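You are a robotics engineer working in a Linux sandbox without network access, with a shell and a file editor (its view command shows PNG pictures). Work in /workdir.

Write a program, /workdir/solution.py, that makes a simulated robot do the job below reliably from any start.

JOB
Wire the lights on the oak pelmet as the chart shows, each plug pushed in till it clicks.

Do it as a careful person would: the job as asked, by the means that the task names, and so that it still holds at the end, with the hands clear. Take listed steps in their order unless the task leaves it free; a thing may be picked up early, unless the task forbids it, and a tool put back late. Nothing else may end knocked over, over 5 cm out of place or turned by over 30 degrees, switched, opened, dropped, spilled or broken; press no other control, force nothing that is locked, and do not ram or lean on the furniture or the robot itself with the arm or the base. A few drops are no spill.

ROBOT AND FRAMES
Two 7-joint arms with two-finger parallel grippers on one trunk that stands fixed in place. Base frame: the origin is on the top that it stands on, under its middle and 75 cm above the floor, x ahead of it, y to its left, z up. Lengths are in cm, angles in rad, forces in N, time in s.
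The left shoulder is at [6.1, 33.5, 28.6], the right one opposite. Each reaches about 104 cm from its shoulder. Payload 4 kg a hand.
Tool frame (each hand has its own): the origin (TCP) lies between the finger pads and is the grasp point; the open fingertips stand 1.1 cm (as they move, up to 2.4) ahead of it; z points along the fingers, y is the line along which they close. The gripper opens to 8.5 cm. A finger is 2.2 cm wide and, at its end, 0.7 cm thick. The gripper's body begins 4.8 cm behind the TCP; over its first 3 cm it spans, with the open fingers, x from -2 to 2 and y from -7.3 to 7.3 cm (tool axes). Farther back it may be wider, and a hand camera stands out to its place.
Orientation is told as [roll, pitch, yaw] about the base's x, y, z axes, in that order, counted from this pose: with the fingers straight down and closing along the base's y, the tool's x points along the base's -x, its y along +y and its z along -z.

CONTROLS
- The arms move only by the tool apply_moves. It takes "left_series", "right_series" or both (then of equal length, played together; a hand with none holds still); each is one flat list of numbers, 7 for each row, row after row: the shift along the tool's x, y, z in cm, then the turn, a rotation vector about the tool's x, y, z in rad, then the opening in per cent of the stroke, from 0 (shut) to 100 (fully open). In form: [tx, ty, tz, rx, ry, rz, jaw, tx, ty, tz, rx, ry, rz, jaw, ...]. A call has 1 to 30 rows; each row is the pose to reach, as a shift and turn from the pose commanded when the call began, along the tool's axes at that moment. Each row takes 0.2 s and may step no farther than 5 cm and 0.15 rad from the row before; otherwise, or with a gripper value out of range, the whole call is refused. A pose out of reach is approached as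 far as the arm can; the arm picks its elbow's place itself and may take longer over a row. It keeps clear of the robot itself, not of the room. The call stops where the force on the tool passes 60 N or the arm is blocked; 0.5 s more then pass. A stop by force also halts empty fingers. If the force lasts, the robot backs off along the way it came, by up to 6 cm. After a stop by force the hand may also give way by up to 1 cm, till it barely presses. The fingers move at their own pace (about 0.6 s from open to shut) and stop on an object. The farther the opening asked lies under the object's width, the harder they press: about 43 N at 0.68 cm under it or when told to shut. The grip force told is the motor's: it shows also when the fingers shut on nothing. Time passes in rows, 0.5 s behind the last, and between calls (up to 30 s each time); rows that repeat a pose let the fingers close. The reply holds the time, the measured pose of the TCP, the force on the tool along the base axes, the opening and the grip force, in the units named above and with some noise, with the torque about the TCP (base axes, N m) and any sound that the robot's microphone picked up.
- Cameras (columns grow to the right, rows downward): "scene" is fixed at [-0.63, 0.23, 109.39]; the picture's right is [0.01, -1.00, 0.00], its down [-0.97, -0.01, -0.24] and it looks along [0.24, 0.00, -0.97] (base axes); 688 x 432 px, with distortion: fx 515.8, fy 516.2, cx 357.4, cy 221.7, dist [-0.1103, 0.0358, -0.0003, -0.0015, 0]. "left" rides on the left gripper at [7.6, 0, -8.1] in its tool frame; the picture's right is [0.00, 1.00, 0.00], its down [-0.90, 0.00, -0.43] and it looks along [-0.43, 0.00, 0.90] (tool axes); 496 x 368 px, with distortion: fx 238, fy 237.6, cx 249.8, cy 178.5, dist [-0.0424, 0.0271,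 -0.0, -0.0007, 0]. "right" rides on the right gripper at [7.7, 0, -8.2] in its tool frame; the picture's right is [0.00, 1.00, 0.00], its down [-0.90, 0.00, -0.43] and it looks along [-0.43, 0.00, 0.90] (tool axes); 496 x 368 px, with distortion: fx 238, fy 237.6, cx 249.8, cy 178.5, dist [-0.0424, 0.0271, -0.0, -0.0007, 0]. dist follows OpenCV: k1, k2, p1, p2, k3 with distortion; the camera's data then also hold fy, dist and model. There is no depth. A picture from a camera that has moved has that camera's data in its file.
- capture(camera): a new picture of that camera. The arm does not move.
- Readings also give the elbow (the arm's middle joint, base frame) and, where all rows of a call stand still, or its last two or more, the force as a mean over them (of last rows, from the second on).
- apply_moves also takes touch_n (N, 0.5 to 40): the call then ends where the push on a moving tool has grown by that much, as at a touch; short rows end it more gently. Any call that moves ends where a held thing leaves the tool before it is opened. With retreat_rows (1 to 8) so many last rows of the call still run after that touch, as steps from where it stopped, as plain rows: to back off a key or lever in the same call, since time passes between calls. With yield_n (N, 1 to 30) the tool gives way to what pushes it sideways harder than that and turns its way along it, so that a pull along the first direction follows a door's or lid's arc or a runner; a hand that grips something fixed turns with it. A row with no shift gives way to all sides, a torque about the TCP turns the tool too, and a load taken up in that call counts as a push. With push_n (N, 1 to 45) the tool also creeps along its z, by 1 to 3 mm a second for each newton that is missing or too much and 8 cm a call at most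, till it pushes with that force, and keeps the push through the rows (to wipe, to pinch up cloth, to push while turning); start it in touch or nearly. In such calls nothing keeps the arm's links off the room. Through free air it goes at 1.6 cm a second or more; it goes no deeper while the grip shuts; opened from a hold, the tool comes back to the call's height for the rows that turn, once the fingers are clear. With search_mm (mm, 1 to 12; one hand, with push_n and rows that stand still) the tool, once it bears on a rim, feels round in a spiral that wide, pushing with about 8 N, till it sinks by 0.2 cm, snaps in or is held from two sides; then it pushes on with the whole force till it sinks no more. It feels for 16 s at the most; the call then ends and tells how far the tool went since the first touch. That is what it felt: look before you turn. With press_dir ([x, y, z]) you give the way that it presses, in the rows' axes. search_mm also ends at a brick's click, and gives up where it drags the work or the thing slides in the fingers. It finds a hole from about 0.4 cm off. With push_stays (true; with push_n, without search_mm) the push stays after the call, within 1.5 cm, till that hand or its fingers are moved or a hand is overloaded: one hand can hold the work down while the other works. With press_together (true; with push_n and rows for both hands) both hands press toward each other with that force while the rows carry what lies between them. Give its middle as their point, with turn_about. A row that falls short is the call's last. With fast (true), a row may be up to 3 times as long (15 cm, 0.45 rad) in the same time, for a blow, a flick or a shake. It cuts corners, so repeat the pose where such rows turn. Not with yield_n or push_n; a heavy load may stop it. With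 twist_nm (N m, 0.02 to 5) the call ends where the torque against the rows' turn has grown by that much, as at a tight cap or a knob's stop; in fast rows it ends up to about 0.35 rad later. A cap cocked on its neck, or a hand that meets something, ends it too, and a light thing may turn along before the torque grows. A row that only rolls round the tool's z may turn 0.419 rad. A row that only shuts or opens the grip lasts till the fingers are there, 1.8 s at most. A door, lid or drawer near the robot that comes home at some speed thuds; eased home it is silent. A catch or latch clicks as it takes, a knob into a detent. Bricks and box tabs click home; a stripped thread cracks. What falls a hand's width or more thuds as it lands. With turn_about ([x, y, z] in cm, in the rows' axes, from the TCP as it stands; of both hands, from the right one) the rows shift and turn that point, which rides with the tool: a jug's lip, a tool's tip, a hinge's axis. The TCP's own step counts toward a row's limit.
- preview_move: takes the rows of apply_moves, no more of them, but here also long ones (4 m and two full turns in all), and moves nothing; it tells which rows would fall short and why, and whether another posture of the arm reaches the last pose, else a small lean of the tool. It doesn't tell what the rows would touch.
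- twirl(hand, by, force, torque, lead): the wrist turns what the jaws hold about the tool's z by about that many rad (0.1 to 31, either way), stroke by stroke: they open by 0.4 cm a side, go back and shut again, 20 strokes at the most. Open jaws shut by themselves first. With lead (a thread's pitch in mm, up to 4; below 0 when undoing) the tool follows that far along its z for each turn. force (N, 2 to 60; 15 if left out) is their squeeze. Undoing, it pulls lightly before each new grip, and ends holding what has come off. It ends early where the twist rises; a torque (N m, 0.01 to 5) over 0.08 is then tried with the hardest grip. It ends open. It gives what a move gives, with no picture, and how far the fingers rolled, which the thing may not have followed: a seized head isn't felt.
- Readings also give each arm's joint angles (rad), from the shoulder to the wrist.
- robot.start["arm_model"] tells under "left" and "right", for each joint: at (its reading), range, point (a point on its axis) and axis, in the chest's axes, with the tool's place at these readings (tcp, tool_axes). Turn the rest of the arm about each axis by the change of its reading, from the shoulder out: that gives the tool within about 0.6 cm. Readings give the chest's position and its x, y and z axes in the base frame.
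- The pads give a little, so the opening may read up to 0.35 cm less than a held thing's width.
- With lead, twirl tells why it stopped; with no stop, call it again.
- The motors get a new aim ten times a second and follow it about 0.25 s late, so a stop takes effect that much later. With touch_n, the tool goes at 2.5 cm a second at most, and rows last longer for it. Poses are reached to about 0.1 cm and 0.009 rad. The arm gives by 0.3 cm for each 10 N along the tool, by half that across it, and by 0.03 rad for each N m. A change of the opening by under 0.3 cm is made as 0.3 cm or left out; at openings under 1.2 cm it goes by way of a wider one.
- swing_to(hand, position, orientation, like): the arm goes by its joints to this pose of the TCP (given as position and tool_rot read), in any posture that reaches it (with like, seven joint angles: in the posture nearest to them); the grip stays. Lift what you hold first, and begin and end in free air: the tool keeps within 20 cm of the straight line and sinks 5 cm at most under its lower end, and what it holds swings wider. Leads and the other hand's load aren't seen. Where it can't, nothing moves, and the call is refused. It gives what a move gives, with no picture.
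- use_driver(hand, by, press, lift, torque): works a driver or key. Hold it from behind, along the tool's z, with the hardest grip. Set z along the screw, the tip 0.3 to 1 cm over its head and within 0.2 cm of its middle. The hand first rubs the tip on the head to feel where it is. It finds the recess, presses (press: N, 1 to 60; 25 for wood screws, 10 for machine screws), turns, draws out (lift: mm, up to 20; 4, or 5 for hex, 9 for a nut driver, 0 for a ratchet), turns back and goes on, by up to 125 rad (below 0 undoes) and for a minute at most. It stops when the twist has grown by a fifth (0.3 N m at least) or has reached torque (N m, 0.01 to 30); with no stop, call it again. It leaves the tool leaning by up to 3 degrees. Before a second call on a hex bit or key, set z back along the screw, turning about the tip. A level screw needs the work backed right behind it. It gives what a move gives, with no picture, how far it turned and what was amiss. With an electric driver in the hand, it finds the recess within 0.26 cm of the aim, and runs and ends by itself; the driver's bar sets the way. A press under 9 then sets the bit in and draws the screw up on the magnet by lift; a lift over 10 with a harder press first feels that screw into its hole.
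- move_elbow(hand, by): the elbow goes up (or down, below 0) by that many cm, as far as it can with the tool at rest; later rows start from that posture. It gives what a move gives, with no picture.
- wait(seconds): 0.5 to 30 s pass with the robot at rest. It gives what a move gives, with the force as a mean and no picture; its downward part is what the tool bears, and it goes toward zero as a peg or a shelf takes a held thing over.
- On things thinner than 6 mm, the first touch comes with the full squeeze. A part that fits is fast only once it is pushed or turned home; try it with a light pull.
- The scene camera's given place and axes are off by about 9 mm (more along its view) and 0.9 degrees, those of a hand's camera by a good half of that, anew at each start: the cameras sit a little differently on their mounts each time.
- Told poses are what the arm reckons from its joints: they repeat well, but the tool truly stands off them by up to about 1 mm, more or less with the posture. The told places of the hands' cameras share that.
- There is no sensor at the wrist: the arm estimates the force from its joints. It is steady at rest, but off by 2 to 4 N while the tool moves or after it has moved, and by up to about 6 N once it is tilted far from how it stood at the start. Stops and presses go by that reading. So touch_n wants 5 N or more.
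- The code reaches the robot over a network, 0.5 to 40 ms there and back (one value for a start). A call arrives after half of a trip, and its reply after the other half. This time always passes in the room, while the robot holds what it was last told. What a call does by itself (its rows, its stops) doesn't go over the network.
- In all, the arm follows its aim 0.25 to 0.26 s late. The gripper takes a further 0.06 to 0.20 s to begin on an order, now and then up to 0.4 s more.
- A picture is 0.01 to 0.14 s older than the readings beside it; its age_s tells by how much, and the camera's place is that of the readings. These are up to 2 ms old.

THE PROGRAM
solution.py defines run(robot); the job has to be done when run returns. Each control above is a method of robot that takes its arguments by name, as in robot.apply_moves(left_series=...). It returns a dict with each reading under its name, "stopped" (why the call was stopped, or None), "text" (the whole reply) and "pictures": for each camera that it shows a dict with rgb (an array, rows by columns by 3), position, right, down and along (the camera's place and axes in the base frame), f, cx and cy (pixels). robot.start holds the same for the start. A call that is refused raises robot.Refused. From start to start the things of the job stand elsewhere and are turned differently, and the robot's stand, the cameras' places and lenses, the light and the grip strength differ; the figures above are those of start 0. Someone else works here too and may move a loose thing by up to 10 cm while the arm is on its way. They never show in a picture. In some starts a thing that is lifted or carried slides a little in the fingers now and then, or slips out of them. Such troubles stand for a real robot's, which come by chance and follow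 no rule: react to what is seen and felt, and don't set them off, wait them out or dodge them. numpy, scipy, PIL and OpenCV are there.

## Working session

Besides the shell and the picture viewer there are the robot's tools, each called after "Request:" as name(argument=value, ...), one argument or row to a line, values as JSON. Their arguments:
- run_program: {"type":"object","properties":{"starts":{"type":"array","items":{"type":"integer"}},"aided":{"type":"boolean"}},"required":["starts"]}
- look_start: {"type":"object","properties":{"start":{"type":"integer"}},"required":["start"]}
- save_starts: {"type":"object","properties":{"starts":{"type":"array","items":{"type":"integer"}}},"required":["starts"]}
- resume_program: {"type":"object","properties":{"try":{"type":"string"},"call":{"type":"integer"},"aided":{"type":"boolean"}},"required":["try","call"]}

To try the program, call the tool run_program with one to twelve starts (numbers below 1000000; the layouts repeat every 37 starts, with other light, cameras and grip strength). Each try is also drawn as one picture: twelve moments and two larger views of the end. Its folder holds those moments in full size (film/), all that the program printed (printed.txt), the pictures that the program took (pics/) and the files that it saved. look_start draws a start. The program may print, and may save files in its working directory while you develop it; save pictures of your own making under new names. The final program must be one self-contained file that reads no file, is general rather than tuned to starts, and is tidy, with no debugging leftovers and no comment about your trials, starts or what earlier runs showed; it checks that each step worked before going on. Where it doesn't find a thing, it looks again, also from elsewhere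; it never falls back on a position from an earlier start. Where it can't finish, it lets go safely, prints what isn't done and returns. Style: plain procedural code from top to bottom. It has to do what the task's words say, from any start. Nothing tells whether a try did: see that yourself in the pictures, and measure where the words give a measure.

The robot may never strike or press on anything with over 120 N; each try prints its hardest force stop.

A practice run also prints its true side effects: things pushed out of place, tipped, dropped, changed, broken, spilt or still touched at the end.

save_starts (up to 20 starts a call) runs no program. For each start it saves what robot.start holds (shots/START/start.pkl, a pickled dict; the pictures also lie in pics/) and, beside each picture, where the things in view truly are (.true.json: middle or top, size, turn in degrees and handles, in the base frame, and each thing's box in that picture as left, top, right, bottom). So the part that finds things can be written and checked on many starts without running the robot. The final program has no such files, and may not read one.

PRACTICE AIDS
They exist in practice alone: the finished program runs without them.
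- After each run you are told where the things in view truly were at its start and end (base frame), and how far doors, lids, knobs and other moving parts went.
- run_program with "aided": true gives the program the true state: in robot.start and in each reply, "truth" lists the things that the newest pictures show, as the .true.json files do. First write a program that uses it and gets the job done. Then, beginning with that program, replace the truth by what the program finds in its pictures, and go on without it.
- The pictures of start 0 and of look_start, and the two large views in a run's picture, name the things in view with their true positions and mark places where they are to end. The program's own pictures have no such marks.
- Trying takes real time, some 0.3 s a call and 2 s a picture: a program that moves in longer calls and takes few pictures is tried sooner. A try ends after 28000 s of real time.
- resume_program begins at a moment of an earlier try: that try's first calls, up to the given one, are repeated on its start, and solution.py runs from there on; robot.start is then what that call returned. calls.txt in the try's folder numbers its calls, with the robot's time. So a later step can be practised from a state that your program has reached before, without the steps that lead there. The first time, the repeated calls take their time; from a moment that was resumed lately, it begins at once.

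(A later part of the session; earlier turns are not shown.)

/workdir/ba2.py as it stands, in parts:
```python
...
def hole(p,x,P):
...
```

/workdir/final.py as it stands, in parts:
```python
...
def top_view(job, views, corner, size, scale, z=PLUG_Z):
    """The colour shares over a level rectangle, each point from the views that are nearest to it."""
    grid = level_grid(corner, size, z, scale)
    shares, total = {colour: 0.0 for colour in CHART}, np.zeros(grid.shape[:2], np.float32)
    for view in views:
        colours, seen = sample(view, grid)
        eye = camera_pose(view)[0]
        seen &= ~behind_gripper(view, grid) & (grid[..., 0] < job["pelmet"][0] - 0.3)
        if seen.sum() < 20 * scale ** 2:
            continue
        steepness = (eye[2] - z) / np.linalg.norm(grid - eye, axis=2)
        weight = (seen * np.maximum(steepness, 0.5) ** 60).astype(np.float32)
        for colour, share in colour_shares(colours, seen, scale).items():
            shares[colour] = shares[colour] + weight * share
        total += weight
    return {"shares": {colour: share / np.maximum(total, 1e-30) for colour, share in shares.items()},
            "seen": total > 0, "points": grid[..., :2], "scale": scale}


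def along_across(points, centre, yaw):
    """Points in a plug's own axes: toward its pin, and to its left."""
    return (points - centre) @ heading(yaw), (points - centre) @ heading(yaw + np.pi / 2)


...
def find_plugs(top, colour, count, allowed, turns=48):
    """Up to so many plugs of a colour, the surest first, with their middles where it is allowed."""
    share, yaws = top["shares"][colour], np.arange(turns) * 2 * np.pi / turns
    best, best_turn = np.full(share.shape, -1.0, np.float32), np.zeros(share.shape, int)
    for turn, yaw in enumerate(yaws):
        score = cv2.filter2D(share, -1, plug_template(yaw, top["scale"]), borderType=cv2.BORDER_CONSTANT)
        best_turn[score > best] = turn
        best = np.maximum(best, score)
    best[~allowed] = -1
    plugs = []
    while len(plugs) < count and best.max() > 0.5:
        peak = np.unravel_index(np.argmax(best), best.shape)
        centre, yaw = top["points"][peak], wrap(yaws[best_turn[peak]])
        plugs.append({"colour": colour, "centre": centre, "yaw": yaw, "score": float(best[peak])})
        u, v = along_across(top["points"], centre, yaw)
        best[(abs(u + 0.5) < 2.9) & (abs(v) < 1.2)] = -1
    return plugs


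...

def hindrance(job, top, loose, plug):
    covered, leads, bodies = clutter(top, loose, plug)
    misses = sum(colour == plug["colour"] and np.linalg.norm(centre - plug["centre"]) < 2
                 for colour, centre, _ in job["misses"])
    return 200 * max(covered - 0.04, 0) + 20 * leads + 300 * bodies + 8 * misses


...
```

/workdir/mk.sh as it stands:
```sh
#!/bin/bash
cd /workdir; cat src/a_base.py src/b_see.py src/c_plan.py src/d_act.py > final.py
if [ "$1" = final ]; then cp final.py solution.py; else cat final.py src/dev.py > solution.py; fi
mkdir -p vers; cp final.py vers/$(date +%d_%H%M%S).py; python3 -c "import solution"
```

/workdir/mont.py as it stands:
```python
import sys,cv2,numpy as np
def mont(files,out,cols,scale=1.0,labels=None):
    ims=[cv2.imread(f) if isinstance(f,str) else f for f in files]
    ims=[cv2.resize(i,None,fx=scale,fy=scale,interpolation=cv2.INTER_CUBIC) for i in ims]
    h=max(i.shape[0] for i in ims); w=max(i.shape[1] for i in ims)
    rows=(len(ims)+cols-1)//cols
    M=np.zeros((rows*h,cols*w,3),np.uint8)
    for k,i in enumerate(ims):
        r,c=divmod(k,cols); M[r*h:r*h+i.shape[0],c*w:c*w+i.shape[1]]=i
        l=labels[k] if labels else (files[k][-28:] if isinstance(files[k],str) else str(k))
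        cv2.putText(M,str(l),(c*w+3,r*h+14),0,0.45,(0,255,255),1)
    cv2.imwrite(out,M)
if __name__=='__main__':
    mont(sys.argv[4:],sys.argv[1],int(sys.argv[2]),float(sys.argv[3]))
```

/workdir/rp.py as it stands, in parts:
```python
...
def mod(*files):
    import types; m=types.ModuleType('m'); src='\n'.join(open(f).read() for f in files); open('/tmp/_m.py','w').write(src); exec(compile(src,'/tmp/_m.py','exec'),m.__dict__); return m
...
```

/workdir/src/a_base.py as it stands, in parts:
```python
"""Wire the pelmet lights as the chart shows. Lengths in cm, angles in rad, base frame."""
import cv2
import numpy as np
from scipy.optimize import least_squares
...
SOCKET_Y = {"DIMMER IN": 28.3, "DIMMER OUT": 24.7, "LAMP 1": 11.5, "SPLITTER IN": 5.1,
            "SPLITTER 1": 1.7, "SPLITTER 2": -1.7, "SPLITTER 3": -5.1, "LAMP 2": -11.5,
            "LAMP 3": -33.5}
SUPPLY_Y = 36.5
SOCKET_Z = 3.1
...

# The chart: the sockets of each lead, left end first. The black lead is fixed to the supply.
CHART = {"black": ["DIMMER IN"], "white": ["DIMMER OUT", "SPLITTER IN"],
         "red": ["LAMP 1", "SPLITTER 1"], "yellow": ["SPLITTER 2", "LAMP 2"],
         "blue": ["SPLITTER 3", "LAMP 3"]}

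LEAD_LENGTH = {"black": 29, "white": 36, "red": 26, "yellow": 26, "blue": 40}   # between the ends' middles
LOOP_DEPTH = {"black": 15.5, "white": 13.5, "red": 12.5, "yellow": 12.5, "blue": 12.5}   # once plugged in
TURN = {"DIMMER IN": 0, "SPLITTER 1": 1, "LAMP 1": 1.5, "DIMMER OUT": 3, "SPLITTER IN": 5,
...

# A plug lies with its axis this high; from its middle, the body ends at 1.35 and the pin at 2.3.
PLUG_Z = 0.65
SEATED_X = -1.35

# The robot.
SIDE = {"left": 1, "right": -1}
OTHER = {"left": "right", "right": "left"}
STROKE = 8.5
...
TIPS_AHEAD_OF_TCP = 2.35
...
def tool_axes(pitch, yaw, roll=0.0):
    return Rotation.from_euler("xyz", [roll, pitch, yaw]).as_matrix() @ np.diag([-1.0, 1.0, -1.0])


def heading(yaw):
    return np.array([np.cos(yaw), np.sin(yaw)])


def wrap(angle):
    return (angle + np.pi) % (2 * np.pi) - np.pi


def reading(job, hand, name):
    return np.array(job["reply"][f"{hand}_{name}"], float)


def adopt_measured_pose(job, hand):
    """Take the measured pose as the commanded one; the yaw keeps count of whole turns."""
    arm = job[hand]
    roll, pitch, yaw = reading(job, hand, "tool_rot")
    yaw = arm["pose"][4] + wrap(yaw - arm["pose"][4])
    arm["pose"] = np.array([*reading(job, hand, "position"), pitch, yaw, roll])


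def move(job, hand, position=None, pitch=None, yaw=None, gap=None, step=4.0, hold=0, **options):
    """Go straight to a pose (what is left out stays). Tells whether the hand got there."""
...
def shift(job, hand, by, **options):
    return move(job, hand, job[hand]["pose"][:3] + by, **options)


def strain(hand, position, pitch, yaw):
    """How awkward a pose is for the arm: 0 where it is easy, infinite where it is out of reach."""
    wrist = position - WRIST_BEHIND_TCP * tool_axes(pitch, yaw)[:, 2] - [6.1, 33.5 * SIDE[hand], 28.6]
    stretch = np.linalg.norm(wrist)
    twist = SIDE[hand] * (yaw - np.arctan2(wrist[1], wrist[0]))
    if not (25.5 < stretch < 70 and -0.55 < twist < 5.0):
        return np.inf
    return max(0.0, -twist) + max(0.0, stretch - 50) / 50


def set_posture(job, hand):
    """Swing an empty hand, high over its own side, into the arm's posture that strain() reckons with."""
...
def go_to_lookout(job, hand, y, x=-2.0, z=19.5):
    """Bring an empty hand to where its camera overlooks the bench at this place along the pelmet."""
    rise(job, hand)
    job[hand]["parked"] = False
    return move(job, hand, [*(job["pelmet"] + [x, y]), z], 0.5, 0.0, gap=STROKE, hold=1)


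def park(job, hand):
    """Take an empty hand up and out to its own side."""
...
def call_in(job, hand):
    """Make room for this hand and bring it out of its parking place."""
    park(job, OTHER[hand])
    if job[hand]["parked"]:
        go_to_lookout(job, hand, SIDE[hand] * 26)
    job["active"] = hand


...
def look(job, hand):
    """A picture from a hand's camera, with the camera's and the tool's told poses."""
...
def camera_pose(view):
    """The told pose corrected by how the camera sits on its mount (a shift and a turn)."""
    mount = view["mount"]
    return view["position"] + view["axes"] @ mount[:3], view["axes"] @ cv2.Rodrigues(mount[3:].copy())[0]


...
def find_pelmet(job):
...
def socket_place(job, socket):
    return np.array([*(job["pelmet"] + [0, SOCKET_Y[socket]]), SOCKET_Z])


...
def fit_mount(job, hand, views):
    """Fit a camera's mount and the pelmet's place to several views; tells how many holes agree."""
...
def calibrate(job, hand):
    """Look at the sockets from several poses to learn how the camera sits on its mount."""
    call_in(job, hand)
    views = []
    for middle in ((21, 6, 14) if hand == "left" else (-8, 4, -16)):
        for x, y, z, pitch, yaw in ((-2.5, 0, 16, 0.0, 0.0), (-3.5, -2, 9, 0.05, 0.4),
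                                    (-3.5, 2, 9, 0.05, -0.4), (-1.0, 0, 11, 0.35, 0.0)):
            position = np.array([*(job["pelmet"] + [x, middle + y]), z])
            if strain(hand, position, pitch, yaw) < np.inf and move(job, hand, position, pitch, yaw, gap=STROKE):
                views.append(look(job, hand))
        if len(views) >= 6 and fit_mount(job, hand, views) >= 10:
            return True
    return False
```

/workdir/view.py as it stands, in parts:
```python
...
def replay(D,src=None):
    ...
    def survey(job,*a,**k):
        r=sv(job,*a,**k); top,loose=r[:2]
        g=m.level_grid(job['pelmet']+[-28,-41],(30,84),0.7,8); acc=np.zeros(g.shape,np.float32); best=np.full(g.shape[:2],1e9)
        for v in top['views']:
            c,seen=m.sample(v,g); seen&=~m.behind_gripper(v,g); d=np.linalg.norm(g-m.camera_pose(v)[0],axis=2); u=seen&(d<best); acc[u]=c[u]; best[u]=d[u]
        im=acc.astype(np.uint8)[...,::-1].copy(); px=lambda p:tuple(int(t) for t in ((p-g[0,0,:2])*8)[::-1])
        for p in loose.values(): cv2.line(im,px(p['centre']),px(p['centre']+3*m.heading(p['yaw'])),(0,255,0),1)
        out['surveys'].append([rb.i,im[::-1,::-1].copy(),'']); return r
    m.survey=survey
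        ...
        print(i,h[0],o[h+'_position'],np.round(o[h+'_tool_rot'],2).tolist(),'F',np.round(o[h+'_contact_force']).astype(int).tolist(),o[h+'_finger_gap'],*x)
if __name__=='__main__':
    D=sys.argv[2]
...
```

```bash
cd /workdir; python3 - <<'E'
a=open('src/a_base.py').read()
i=a.index('# The chart:'); j=a.index('# A plug lies')
a=a[:i]+'''# The chart: the sockets of each lead, left end first. The black lead is fixed to the supply.
CHART = {"black": ["DIMMER IN"], "red": ["LAMP 1", "SPLITTER 1"], "white": ["DIMMER OUT", "SPLITTER IN"],
         "yellow": ["SPLITTER 2", "LAMP 2"], "blue": ["SPLITTER 3", "LAMP 3"]}
LEAD_LENGTH = {"black": 29, "red": 26, "white": 36, "yellow": 26, "blue": 40}   # between the ends' middles
LOOP_DEPTH = {"black": 15.5, "red": 12.5, "white": 13.5, "yellow": 12.5, "blue": 12.5}   # once plugged in

'''+a[j:]
a=a.replace('''    if not (25.5 < stretch < 70 and -0.55 < twist < 5.0):
        return np.inf
    return max(0.0, -twist) + max(0.0, stretch - 50) / 50''','''    across_trunk = SIDE[hand] * wrist[1] < -30 and wrist[0] < 0.24 * abs(wrist[1])
    if across_trunk or not (25.5 < stretch < 69 and -0.55 < twist < 5.0):
        return np.inf
    return max(0.0, -twist) + max(0.0, stretch - 55) / 20''')
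a=a.replace('''    job["active"] = hand
''','''    job["active"], job["pelmet"] = hand, job[hand].get("pelmet", job["pelmet"])
''')
a=a.replace('''fit_mount(job, hand, views) >= 10:
''','''fit_mount(job, hand, views) >= 10:
            job[hand]["pelmet"] = job["pelmet"].copy()   # each arm reckons places a little differently
''')
open('src/a_base.py','w').write(a)
b=open('src/b_see.py').read()
b=b.replace('''    shares, total = {colour''','''    edge = job["pelmet"][0] - (0.3 if z < SOCKET_Z else 0.0)   # the board juts out under the sockets
    shares, total = {colour''').replace('''(grid[..., 0] < job["pelmet"][0] - 0.3)''','''(grid[..., 0] < edge)''')
b+='''

def survey(job, x):
    """Look over the bench with both hands; gives the top view and the loose plugs."""
    hand, views = job["active"], []
    call_in(job, hand)
    for hand, y in ((hand, 0), (hand, SIDE[hand] * 26), (OTHER[hand], -SIDE[hand] * 26)):
        go_to_lookout(job, hand, y, x)
        views.append(look(job, hand))
    top = top_view(job, views, job["pelmet"] + [-32, -43], (32, 88), 8)
    x, y = np.moveaxis(top["points"] - job["pelmet"], -1, 0)
    loose = []
    for colour, sockets in CHART.items():
        allowed = top["seen"] & (y > -39.8) & (x < -1.2)
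        if colour == "black":
            allowed &= np.hypot(x, y - SUPPLY_Y) < LEAD_LENGTH[colour]
        for socket in job["plugged"].intersection(sockets):
            allowed &= (x < -5) | (abs(y - SOCKET_Y[socket]) > 2.5)
        loose += find_plugs(top, colour, len(empty_sockets(job, colour)), allowed)
    return top, loose


def empty_sockets(job, colour):
    return [socket for socket in CHART[colour] if socket not in job["plugged"]]


def trace_lead(top, colour, start, yaw, length):
    """Follow a lead over the top view in steps of 1 cm; gives place, yaw and colour share at each."""
    share = cv2.GaussianBlur(top["shares"][colour], (0, 0), 0.15 * top["scale"])
    paths = [(0.0, [(start + aside * heading(yaw + np.pi / 2), yaw, 0.0)]) for aside in np.arange(-2, 2.1, 0.25)]
    for _ in range(length):
        longer = []
        for score, path in paths:
            for turn in np.arange(-0.6, 0.61, 0.15):
                yaw = path[-1][1] + turn
                place = path[-1][0] + heading(yaw)
                pixel = np.clip(np.rint((place - top["points"][0, 0]) * top["scale"]), 0, np.array(share.shape) - 1)
                value = share[tuple(pixel.astype(int))]
                longer.append((score + value - 0.5 * turn ** 2, path + [(place, yaw, value)]))
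        paths = sorted(longer, key=lambda entry: -entry[0])[:150]
    return paths[0][1]
'''
b=b.replace('''    share, yaws = top["shares"][colour]''','''    if count == 0:
        return []
    share, yaws = top["shares"][colour]''')
open('src/b_see.py','w').write(b)
E
cat > src/c_plan.py <<'E'


# ---------------------------------------------------------------- choosing the next step
# A step takes a plug with a grip along a route of poses (middle, yaw, lift), then into a socket or down.

def side_of(socket):
    """1 for the socket of a lead's left end, -1 for that of its right end."""
    return -1 if any(socket == sockets[-1] for sockets in CHART.values()) else 1


def fixed_end(job, colour):
    """Where a lead that has just one loose plug leaves the pelmet; None if both are loose."""
    ends = [SOCKET_Y[socket] for socket in job["plugged"].intersection(CHART[colour])]
    ends += [SUPPLY_Y] * (colour == "black")
    return job["pelmet"] + [0, ends[0]] if ends else None


def distance_to_line(points, start, end):
    way = end - start
    part = np.clip(np.sum((points - start) * way, axis=-1) / (np.sum(way * way, axis=-1) + 1e-9), 0, 1)
    return np.linalg.norm(points - start - part[..., None] * way, axis=-1)


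def beside_sockets(job, sockets, points, room):
    """Which places have less than this room beside the raised end of a lead in one of these sockets."""
    x, y = np.moveaxis(points - job["pelmet"], -1, 0)
    return (x > -9.5) & np.any([abs(y - SOCKET_Y[socket]) < room for socket in sockets], axis=0)


def within_loop(job, colour, points):
    """Which places a lead is going to enclose or come close to, once it is plugged in."""
    x, y = np.moveaxis(points - job["pelmet"], -1, 0)
    ends = [SOCKET_Y[socket] for socket in CHART[colour]] + [SUPPLY_Y]
    beside = np.maximum(abs(y - (ends[0] + ends[1]) / 2) - abs(ends[0] - ends[1]) / 2 + 3, 0)
    loop = np.hypot(beside, np.maximum(3 - x - LOOP_DEPTH[colour], 0)) < 5.6
    return loop | beside_sockets(job, CHART[colour], points, 4.2)


def clutter(top, loose, plug):
    """What hinders a grip: how much of the plug is covered, of the fingers' room taken by leads, and by plugs."""
    u, v = along_across(top["points"], plug["centre"], plug["yaw"])
    foreign = sum(share for colour, share in top["shares"].items() if colour != plug["colour"])
    fingers = (abs(u + 0.45) < 1.35) & (abs(v) > 0.7) & (abs(v) < 2.3)
    covered = foreign[(abs(u + 0.1) < 1.2) & (abs(v) < 0.45)].mean()
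    leads = (foreign + top["shares"][plug["colour"]] * (abs(v) > 1.25))[fingers].mean()
    bodies = np.zeros(u.shape, bool)
    for other in loose:
        if other is not plug:
            u, v = along_across(top["points"], other["centre"], other["yaw"])
            bodies |= (abs(u) < 1.5) & (abs(v) < 0.7) | (abs(u) < 2.3) & (abs(v) < 0.3)
    return covered, leads, bodies[fingers].mean()


def misses_at(job, plug):
    """The hands that have failed on this plug where it lies now."""
    return [hand for colour, centre, hand in job["misses"]
            if colour == plug["colour"] and np.linalg.norm(centre - plug["centre"]) < 2]


def hindrance(job, top, loose, plug):
    """How hard the plug is to take: 0 where it lies free, 20 or more where the fingers can't get at it."""
    covered, leads, bodies = clutter(top, loose, plug)
    cramped = beside_sockets(job, job["plugged"], plug["centre"], 3.2)
    enclosed = any(within_loop(job, colour, plug["centre"]) for colour in CHART if not empty_sockets(job, colour))
    return (200 * max(covered - 0.04, 0) + 20 * leads + 300 * bodies + 25 * cramped + 3 * enclosed
            + 9 * len(misses_at(job, plug)))


def crowding(job, top, colour):
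    """How much of other leads, or of what wasn't seen, lies round each point of the top view."""
    foreign = sum(share for other, share in top["shares"].items() if other != colour) + ~top["seen"]
    return cv2.blur(foreign.astype(np.float32), (5 * top["scale"] + 1,) * 2)


def tcp_for(grip, centre, yaw, lift, tilt=0.0):
    """Where the TCP is when the gripped plug has this middle, yaw and nose-down tilt and is lifted so high."""
    tips = np.array([-grip["back"], 0.0, grip["clearance"] + 1.1 * np.sin(grip["pitch"]) - PLUG_Z])
    offset = tips - TIPS_AHEAD_OF_TCP * tool_axes(grip["pitch"], grip["flip"])[:, 2]
    return [*centre, PLUG_Z + lift] + Rotation.from_euler("yz", [tilt, yaw]).apply(offset)


def choose_grip(job, plug, route, flips=(0.0,), hands=tuple(SIDE)):
    """The easiest way for a hand to take the plug and bring it along a route; None if there is none."""
    best, ways = None, itertools.product((0.0, 0.12, -0.12, 0.25, -0.25), np.arange(0.0, 0.5, 0.075), flips, hands)
    for skew, pitch, flip, hand in ways:
        grip = {"hand": hand, "flip": flip, "pitch": pitch, "skew": skew, "clearance": 0.2, "width": 1.37,
                "back": plug.get("overhang", 0.6 + pitch if flip == 0 else 0.0)}
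        cost = 3 * pitch + 4 * abs(skew) + 0.3 * abs(flip) + 2 * misses_at(job, plug).count(hand)
        first = (plug["centre"], plug["yaw"] + skew, 0.0)
        poses = [first, *route, ((first[0] + route[0][0]) / 2, (first[1] + route[0][1]) / 2, route[0][2])]
        for centre, yaw, lift in poses:
            if cost < (best["cost"] if best else np.inf):
                cost += 2 * strain(hand, tcp_for(grip, centre, yaw, lift), pitch, yaw + flip) / len(poses)
        if cost < (best["cost"] if best else np.inf):
            best = dict(grip, cost=cost)
    return best


def route_to(job, socket):
    return [(socket_place(job, socket)[:2] - [5.5, 0], 0.0, 5.5)]


def plan_first_end(job, top, loose, plug):
    """Lift a loose lead clear of all others by this plug and lay it out toward one of its sockets.

    That draws it from under whatever lies on it and leaves it on top, so that no two leads hook.
    """
    colour, best = plug["colour"], None
    length, crowded = LEAD_LENGTH[colour], crowding(job, top, colour)
    last = [one for one in [plug] + loose if one["colour"] == colour and one is not plug] + [plug]
    start = np.array([max(last[0]["centre"][0] + 2, 27), last[0]["centre"][1]])
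    for (socket, other), depth in itertools.product(itertools.permutations(CHART[colour]), (4.0, 6.5, 9.0)):
        side, end = side_of(socket), route_to(job, socket)[0][0]
        run = np.array([depth, side * (length - 13)])
        tail = {"colour": colour, "centre": end - run - [2.3, 3.4 * side], "yaw": -1.25 * side}
        route = [(start, 0.0, length + 4), (end - run, 0.8 * side, length + 4),
                 (end - 0.93 * run, 0.8 * side, length - 1), (end - 0.27 * run, 0.8 * side, 0.54 * length),
                 (end, 0.0, 5.5)]
        grips = choose_grip(job, plug, route), choose_grip(job, tail, route_to(job, other))
        if grips[0]:
            cost = grips[0]["cost"] + (grips[1]["cost"] if grips[1] else 10)
            cost += 40 * crowded[np.linalg.norm(top["points"] - tail["centre"], axis=-1) < 1.5].mean()
            cost += 10 * beside_sockets(job, job["plugged"], tail["centre"] + [2, 0], 5.0)
            cost += 20 * (abs(tail["centre"][1] - job["pelmet"][1]) > 30)
            if best is None or cost < best["cost"]:
                best = {"plug": plug, "grip": grips[0], "route": route, "socket": socket, "cost": cost}
    return best


def plan_last_end(job, plug):
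    """Take a lead's last loose plug to its socket, turning it the way that doesn't loop the lead."""
    socket = empty_sockets(job, plug["colour"])[0]
    outward = side_of(socket) * np.pi / 2
    plug["yaw"] = wrap(plug["yaw"] - outward) + outward
    grip = choose_grip(job, plug, route_to(job, socket))
    return grip and {"plug": plug, "grip": grip, "route": route_to(job, socket), "socket": socket}


def plan_aside(job, top, loose, plug, yaw, making_way_for=None):
    """Move the plug to a clear place nearby and lay it down with this yaw."""
    colour, scale, end = plug["colour"], top["scale"], fixed_end(job, plug["colour"])
    points = top["points"][::scale, ::scale]
    x, y = np.moveaxis(points - job["pelmet"], -1, 0)
    distance = np.linalg.norm(points - plug["centre"], axis=-1)
    cost = 0.15 * distance + 25 * crowding(job, top, colour)[::scale, ::scale]
    barred = (x > -6) | (y < -36) | (y > 41) | (points[..., 0] < 14) | (distance < 3)
    barred |= beside_sockets(job, job["plugged"], points + [1, 0], 4.5)
    if end is not None:
        barred |= side_of(empty_sockets(job, colour)[0]) * (points[..., 1] - end[1]) < 5
        overhang = plug.get("overhang", 3)
        barred |= np.linalg.norm(points - overhang * heading(yaw) - end, axis=-1) > LEAD_LENGTH[colour] - overhang - 3
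    if making_way_for:
        for offset in ([0, 0], [1.7, 0], [0, 1], [0, -1]):
            barred |= within_loop(job, making_way_for, points + offset)
    for other in loose:
        if other is not plug:
            cost += 3 * np.maximum(5 - np.linalg.norm(points - other["centre"], axis=-1), 0)
            cost += 3 * np.maximum(3.5 - distance_to_line(other["centre"], points, points - 10 * heading(yaw)), 0)
    for place in points[~barred][np.argsort(cost[~barred])[:120:3]]:
        grip = choose_grip(job, plug, [(place, yaw, 0.0)], (0.0, np.pi, -np.pi))
        if grip:
            return {"plug": plug, "grip": grip, "route": [(place, yaw, 2.5)], "socket": None}
    return None


def plan_by_cable(job, top, loose, colour):
    """Draw a plug that is hidden or can't be gripped out into the open by its cable."""
    end, length = fixed_end(job, colour), LEAD_LENGTH[colour]
    plugs = [plug for plug in loose if plug["colour"] == colour]
    if end is not None:
        path = trace_lead(top, colour, end - [7.35, 0], np.pi, length - 10)
    elif plugs:
        start = plugs[0]["centre"] - 6 * heading(plugs[0]["yaw"])
        path = trace_lead(top, colour, start, plugs[0]["yaw"] + np.pi, length - 10)
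    else:
        return None
    handles = [{"colour": colour, "centre": place, "yaw": yaw, "overhang": length - 6 - arc}
               for arc, (place, yaw, share) in enumerate(path) if share > 0.3 and 5 <= length - 6 - arc <= 13]
    costs = [hindrance(job, top, loose, handle) + 0.7 * handle["overhang"] for handle in handles]
    for index in np.argsort(costs)[:3]:
        handle = handles[index]
        outward = 0.0 if end is None else side_of(empty_sockets(job, colour)[0]) * 1.25
        handle["yaw"] = wrap(handle["yaw"] - outward) + outward
        handle["centre"] = handle["centre"] + handle["overhang"] * heading(handle["yaw"])
        step = plan_aside(job, top, loose, handle, handle["yaw"] if end is None else outward)
        if step:
            return step
    return None


def shut_in(job, loose, colour):
    """Of each lead that this one would leave with no plug to take it by, the plug that is easiest to move."""
    blocked = []
    for other in CHART:
        plugs = [plug for plug in loose if plug["colour"] == other != colour]
        inside = [plug for plug in plugs if within_loop(job, colour, plug["centre"])]
        if inside and all(plug["hindrance"] >= 12 or within_loop(job, colour, plug["centre"]) for plug in plugs):
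            blocked.append(inside[0])
    return blocked


def choose_step(job, top, loose):
    """The next step, or None. A lead that is begun is finished first, and none is shut in by another."""
    for plug in loose:
        plug["hindrance"] = hindrance(job, top, loose, plug)
    loose.sort(key=lambda plug: plug["hindrance"])
    options = []
    for turn, colour in enumerate(CHART):
        if empty_sockets(job, colour) and job["setbacks"][colour] < MAX_SETBACKS:
            plugs = [plug for plug in loose if plug["colour"] == colour]
            cost = 2 * turn + (plugs[0]["hindrance"] if plugs else 30) + 3 * job["setbacks"][colour]
            cost += 5 * len(shut_in(job, loose, colour)) - 30 * (fixed_end(job, colour) is not None)
            options.append((cost, colour, plugs))
    for _, colour, plugs in sorted(options):
        for plug in shut_in(job, loose, colour):
            if plug["hindrance"] < 20 and job["setbacks"][plug["colour"]] < 3:
                step = plan_aside(job, top, loose, plug, plug["yaw"], colour)
                if step:
                    return step
        for limit in (20, np.inf):
            for plug in (plug for plug in plugs if plug["hindrance"] < limit):
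                begun = fixed_end(job, colour) is not None
                step = plan_last_end(job, plug) if begun else plan_first_end(job, top, loose, plug)
                step = step or plan_aside(job, top, loose, plug, 0.0)
                if step:
                    return step
            step = limit < np.inf and plan_by_cable(job, top, loose, colour)
            if step:
                return step
    return None
E
cat > src/d_act.py <<'E'


# ---------------------------------------------------------------- handling a plug

def carry(job, grip, centre, yaw, lift, tilt=0.0, **options):
    """Move the hand so that the plug in it, or to be in it, comes to this pose."""
    position = tcp_for(grip, centre, yaw, lift, tilt)
    return move(job, grip["hand"], position, grip["pitch"] + tilt * np.cos(grip["flip"]), yaw + grip["flip"], **options)


def holding(job, grip):
    return abs(reading(job, grip["hand"], "finger_gap") - grip["width"]) < 0.23


def let_go(job, hand):
    move(job, hand, gap=2.3)
    shift(job, hand, [0, 0, 5], step=2.5)


def look_closely(job, plug, grip):
    """Find the plug again from above its left and its right, which also shows its height and tilt.

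    Gives a top view of it, or None where it isn't there any more.
    """
    hand, yaw = grip["hand"], plug["yaw"] + grip["skew"]
    left = heading(yaw + np.pi / 2)
    over = plug["centre"] + (7.6 * np.cos(grip["pitch"]) - 10.4 * np.sin(grip["pitch"])) * heading(yaw + grip["flip"])
    if job[hand]["pose"][2] > 14:
        carry(job, grip, over, yaw, 11.0, gap=STROKE)
    centres, turns, slants = [], [], []
    for aside in (4.5, -4.5):
        carry(job, grip, over + aside * left, yaw, 6.5, gap=STROKE, hold=2)
        view = look(job, hand)
        top = top_view(job, [view], plug["centre"] - 8, (16, 16), 14)
        near = top["seen"] & (np.linalg.norm(top["points"] - plug["centre"], axis=-1) < 3.0)
        for found in find_plugs(top, plug["colour"], 1, near, 180):
            eye = camera_pose(view)[0]
            if abs(wrap(found["yaw"] - plug["yaw"])) < 0.8:
                centres.append(found["centre"])
                turns.append(wrap(found["yaw"] - plug["yaw"]))
                slants.append((eye[:2] - found["centre"]) @ left / (eye[2] - PLUG_Z))
    if len(centres) < 2:
        return None
    spread = max(slants[0] - slants[1], 0.3)
    seeming_height = (centres[1] - centres[0]) @ left / spread
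    raised = seeming_height - (0.5 if plug["colour"] == "white" else 0.2)   # the lit top shows best
    tilt = np.arctan((turns[0] - turns[1]) / spread) + 0.07
    plug["centre"] = np.mean(centres, axis=0) + seeming_height * np.mean(slants) * left
    plug["yaw"] += np.mean(turns)
    plug["raised"], plug["tilt"] = raised * (raised > 0.22), np.clip(tilt, -0.55, 0.6) * (abs(tilt) > 0.15)
    return top


def pick(job, loose, plug, grip):
    """Grip a plug after a close look, or its cable if it has an overhang. Tells whether the hand holds it."""
    hand, raised, tilt = grip["hand"], 0.0, 0.0
    call_in(job, hand)
    if "overhang" in plug:
        grip["clearance"], grip["width"] = 0.05, 0.35
        carry(job, grip, plug["centre"], plug["yaw"] + grip["skew"], 11.0)
    else:
        top = look_closely(job, plug, grip)
        if top is None:
            print("unseen")
            return False
        raised, tilt = plug["raised"], plug["tilt"]
        if raised or tilt: print(f"(r{raised:.1f} t{tilt:.1f})")
        grip["clearance"] = max(0.52 - raised, 0.2) if clutter(top, loose, plug)[1] > 0.03 else 0.2
        grip["pitch"] = np.clip(grip["pitch"], -tilt * np.cos(grip["flip"]), 0.75 - tilt * np.cos(grip["flip"]))
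    yaw = plug["yaw"] + grip["skew"]
    if not carry(job, grip, plug["centre"], yaw, raised + 4, tilt, gap=2.4 + 3 * abs(grip["skew"]), hold=3):
        print("unreached")
        return False
    adopt_measured_pose(job, hand)
    carry(job, grip, plug["centre"], yaw, raised, tilt, step=0.5, touch_n=7)
    if reading(job, hand, "position")[2] > tcp_for(grip, plug["centre"], yaw, raised + 0.35, tilt)[2]:
        shift(job, hand, [0, 0, 4])
        print("high")
        return False
    move(job, hand, gap=0.0)
    if not holding(job, grip):
        print("gap", reading(job, hand, "finger_gap"))
        let_go(job, hand)
        return False
    return True


def follow(job, plug, grip, route):
    """Lift the plug and carry it along a route. Stops where its lead catches or it leaves the fingers."""
    for centre, yaw, lift in [(plug["centre"], plug["yaw"] + grip["skew"], min(route[0][2], 8.0))] + route:
        carry(job, grip, centre, yaw, lift, touch_n=9)
        if job["reply"]["stopped"] or not holding(job, grip):
            return False
    return True


def lay_down(job, grip):
    """Lower what the hand holds onto the bench, clear of the pelmet and its plugs, and let go. Gives the place."""
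    hand = grip["hand"]
    x, y, z, _, yaw, _ = job[hand]["pose"]
    offset = tcp_for(grip, np.zeros(2), yaw - grip["flip"], 0.05)
    place = np.array([min(x - offset[0], job["pelmet"][0] - 7.5), y - offset[1]])
    for aside in (0.0, 1.2, -1.2):
        if not beside_sockets(job, job["plugged"], place + [0, aside], 4.0):
            place[1] += aside
            break
    if holding(job, grip):
        move(job, hand, [*(place + offset[:2]), z], touch_n=9)
        move(job, hand, [*job[hand]["pose"][:2], offset[2]], step=0.5, touch_n=6)
    let_go(job, hand)
    return place


def push_in(job, grip, socket):
    """Push the plug along x in short steps. Tells "home" at the click, "off" if the pin is on the face, else "stuck"."""
    hand = grip["hand"]
    x, y, z = job[hand]["pose"][:3]
    seated = tcp_for(grip, socket_place(job, socket)[:2] + [SEATED_X, 0.0], 0.0, 0.0)[0]
    rest = reading(job, hand, "contact_force")[0]
    for depth in np.arange(-0.9, 3.2, 0.4):
        heard, before = len(job["heard"]), x
        moved = move(job, hand, [seated + depth, y, z], step=0.4)
        x, push = reading(job, hand, "position")[0], rest - reading(job, hand, "contact_force")[0]
        if "snap" in job["heard"][heard:] or "click" in job["heard"][heard:]:
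            move(job, hand, [x + 0.1, y, z])
            return "home"
        if push > 11 and x < seated - (0.6 if x - before < 0.06 else 0.9):
            return "off"
        if not moved or push > 42 or x > seated + 0.7:
            break
    return "stuck"


def insert(job, grip, socket):
    """Put the held plug into a socket, trying a little to each side if the pin misses the hole."""
    hand, place = grip["hand"], socket_place(job, socket)[:2]
    if not carry(job, grip, place - [3.4, 0], 0.0, SOCKET_Z - PLUG_Z, step=0.5, touch_n=8):
        return False
    adopt_measured_pose(job, hand)
    if abs(reading(job, hand, "finger_gap") - 1.4) > 0.05: print("rolled")
    for aside, up in ((0, 0), (0, -0.4), (0, 0.4), (0.35, 0), (-0.35, 0)):
        carry(job, grip, place + [-3.1, aside], 0.0, SOCKET_Z - PLUG_Z + up)
        start = job[hand]["pose"][:3].copy()
        result = push_in(job, grip, socket)
        if result == "home":
            return True
        print(result)
        move(job, hand, start, step=0.6)
        if result == "stuck" or not holding(job, grip):
            return False
    return False


def sticking_out(job, hand, socket):
    """How far a close picture shows the socket's plug to be short of home; None if it shows no plug."""
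    colour = next(colour for colour, sockets in CHART.items() if socket in sockets)
    place = socket_place(job, socket)[:2]
    for z in (12.0, 15.0):
        go_to_lookout(job, hand, SOCKET_Y[socket], z=z)
        top = top_view(job, [look(job, hand)], place - [12, 7], (12, 14), 14, SOCKET_Z + PLUG_Z)
        near = np.all(abs(top["points"] - place + [1.9, 0]) < [1.2, 0.5], axis=-1)
        for found in find_plugs(top, colour, 1, near):
            if abs(found["yaw"]) < 0.3:
                return place[0] + SEATED_X - found["centre"][0]
    return None


def check_socket(job, hand, socket):
    """Look whether the socket's plug is home, press it home if it sticks out, and keep the tally."""
    call_in(job, hand)
    short = sticking_out(job, hand, socket)
    if short is not None and short > 0.4:
        print(f"short{short:.1f}")
        plug = {"colour": None, "centre": socket_place(job, socket)[:2] + [SEATED_X - short, 0], "yaw": 0.0}
        grip = choose_grip(job, plug, [(plug["centre"], 0.0, SOCKET_Z - PLUG_Z)], hands=(hand,))
        if grip and carry(job, grip, plug["centre"], 0.0, 7.0, gap=2.3, hold=3):
            if carry(job, grip, plug["centre"], 0.0, SOCKET_Z - PLUG_Z, step=0.5, touch_n=7):
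                move(job, hand, gap=0.0)
                if holding(job, grip) and push_in(job, grip, socket) != "home":
                    carry(job, grip, plug["centre"] - [2.5, 0], 0.0, SOCKET_Z - PLUG_Z, step=0.5)
                    lay_down(job, grip)
            let_go(job, hand)
        short = sticking_out(job, hand, socket)
    job["plugged"].discard(socket)
    if short is not None and short <= 0.4:
        job["plugged"].add(socket)
    else:
        print("empty", socket)


def take_step(job, loose, step):
    """Carry out a step; tells whether the plug was taken. One that won't go in is laid down and gripped anew."""
    plug, grip, route, socket = (step[key] for key in ("plug", "grip", "route", "socket"))
    hand = grip["hand"]
    for attempt in range(3):
        if not pick(job, loose, plug, grip):
            return attempt > 0
        arrived = follow(job, plug, grip, route)
        if not arrived: print("caught")
        if not (arrived and socket):
            lay_down(job, grip)
            return arrived
        if insert(job, grip, socket):
            let_go(job, hand)
            break
        plug["centre"], plug["yaw"], route = lay_down(job, grip), 0.0, route_to(job, socket)
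        grip = choose_grip(job, plug, route, hands=(hand,)) or grip
    check_socket(job, hand, socket)
    return True


# ---------------------------------------------------------------- the job

def check_all(job):
    """Look again at every socket that has had its plug."""
    job["heard"] = ""
    for socket in sorted(job["plugged"], key=SOCKET_Y.get):
        check_socket(job, "left" if socket_place(job, socket)[1] > 0 else "right", socket)


def wire_all(job):
    lookouts = [-2.0, -7.0, 2.0]
    for _ in range(MAX_STEPS):
        if "pop" in job["heard"] or len(job["plugged"]) == len(SOCKET_Y):
            if "pop" in job["heard"]: print("POP")
            check_all(job)
        if len(job["plugged"]) == len(SOCKET_Y):
            return
        for x in lookouts:
            top, loose = survey(job, x)
            if all(any(plug["colour"] == colour for plug in loose) for colour in CHART if empty_sockets(job, colour)):
                break
            print("again")
        step = choose_step(job, top, loose)
        if step is None:
            return
        plug, hand = step["plug"], step["grip"]["hand"]
        taken = take_step(job, loose, step)
        if not taken:
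            job["misses"].append((plug["colour"], plug["centre"], hand))
        if step["socket"] not in job["plugged"]:
            job["setbacks"][plug["colour"]] += 1
        s = step["socket"]; print(s[0] + s.split()[1] if s else plug["colour"] + (" cable" if "overhang" in plug else " aside"), hand[0] + "!" * (not taken))


def run(robot):
    job = {"robot": robot, "reply": robot.start, "heard": "", "plugged": set(), "misses": [],
           "setbacks": dict.fromkeys(CHART, 0)}
    for hand in SIDE:
        job[hand] = {"pose": np.zeros(6), "gap": STROKE, "parked": False, "mount": np.zeros(6)}
        adopt_measured_pose(job, hand)
    for hand in [hand for hand in SIDE if not set_posture(job, hand)]:
        print("swing", hand, set_posture(job, hand))
    if not (find_pelmet(job) and calibrate(job, "right") and calibrate(job, "left")):
        print("Not done: the pelmet's sockets were not found, so nothing is wired.")
        return
    wire_all(job)
    for hand in SIDE:
        park(job, hand)
    print("left:", set(SOCKET_Y) - job["plugged"])
E
python3 - <<'E'
a=open('/workdir/src/a_base.py').read()
a=a.replace("import cv2\n","import itertools\n\nimport cv2\n",1)
a=a.replace("# The robot.\n","# How long to keep trying.\nMAX_STEPS = 36\nMAX_SETBACKS = 7   # steps with one lead that plug nothing in\n\n# The robot.\n")
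open('/workdir/src/a_base.py','w').write(a)
v=open('/workdir/view.py').read()
v=v.replace("for p in loose.values():","for p in (loose.values() if isinstance(loose,dict) else loose):").replace("out['surveys'].append([rb.i,im[::-1,::-1].copy(),'']); return r","out['surveys'].append([rb.i,im[::-1,::-1].copy(),'']); out.setdefault('states',[]).append((top['views'],set(job['plugged']))); return r")
open('/workdir/view.py','w').write(v)
E
./mk.sh
cat > plan.py <<'E'
# run the present planner on logged survey pictures
from view import *
def state(m,D,k):
    o=replay(D); views,pl=o['states'][k]; it=iter(views)
    job={'pelmet':o['pelmet'],'plugged':set(pl),'misses':[],'setbacks':dict.fromkeys(m.CHART,0),'active':'left'}
    m.call_in=m.go_to_lookout=lambda *a,**k:None; m.look=lambda *a:next(it)
    return (job,*m.survey(job,-2))
if __name__=='__main__':
    m=mod('final.py')
    for D in sys.argv[1:]:
        D,_,ks=D.partition(':')
        for k in ([int(x) for x in ks.split(',')] if ks else range(len(replay(D)['states']))):
            job,top,loose=state(m,D,k); t=time.time(); s=m.choose_step(job,top,loose); P=job['pelmet']
            print(D[9:],k,' '.join(f"{p['colour'][:3]}{p['hindrance']:.0f}" for p in loose if p['hindrance']>3),'=>',s and (s['plug']['colour'],np.round(s['plug']['centre']-P).tolist(),s['plug'].get('overhang'),s['socket'],s['grip']['hand'][0],round(s['grip']['pitch'],2),np.round(s['route'][min(1,len(s['route'])-1)][0]-P).tolist()),f'{time.time()-t:.1f}s')
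E
rm /tmp/rep_011*; python3 plan.py 011_start19:0,1,5 011_start23:2,3,4,5,6,7 011_start21:0
```

```text
19 0  => ('black', [-6.0, 26.0], None, 'DIMMER IN', 'l', np.float64(0.0), [-6.0, 28.0]) 0.3s
19 1  => ('red', [-14.0, 15.0], None, 'SPLITTER 1', 'l', np.float64(0.0), [-14.0, 15.0]) 0.2s
19 5 whi31 => ('white', [-4.0, -0.0], 8, None, 'r', np.float64(0.0), [-11.0, -1.0]) 0.5s
23 2  => ('black', [-8.0, 28.0], None, 'DIMMER IN', 'l', np.float64(0.0), [-6.0, 28.0]) 0.1s
23 3  => ('white', [-15.0, -0.0], None, 'DIMMER OUT', 'r', np.float64(0.0), [-14.0, 2.0]) 0.1s
23 4  => ('white', [-13.0, -4.0], None, 'SPLITTER IN', 'r', np.float64(0.0), [-6.0, 5.0]) 0.1s
23 5 blu3 => ('yellow', [-9.0, -30.0], None, 'LAMP 2', 'r', np.float64(0.08), [-14.0, 1.0]) 0.1s
23 6 blu34 => ('yellow', [-9.0, -29.0], None, 'SPLITTER 2', 'r', np.float64(0.08), [-14.0, -15.0]) 0.1s
23 7 blu33 => ('yellow', [-9.0, -30.0], None, 'SPLITTER 2', 'r', np.float64(0.08), [-14.0, -15.0]) 0.1s
21 0  => ('black', [-6.0, 32.0], None, 'DIMMER IN', 'l', np.float64(0.15), [-6.0, 28.0]) 0.2s
```

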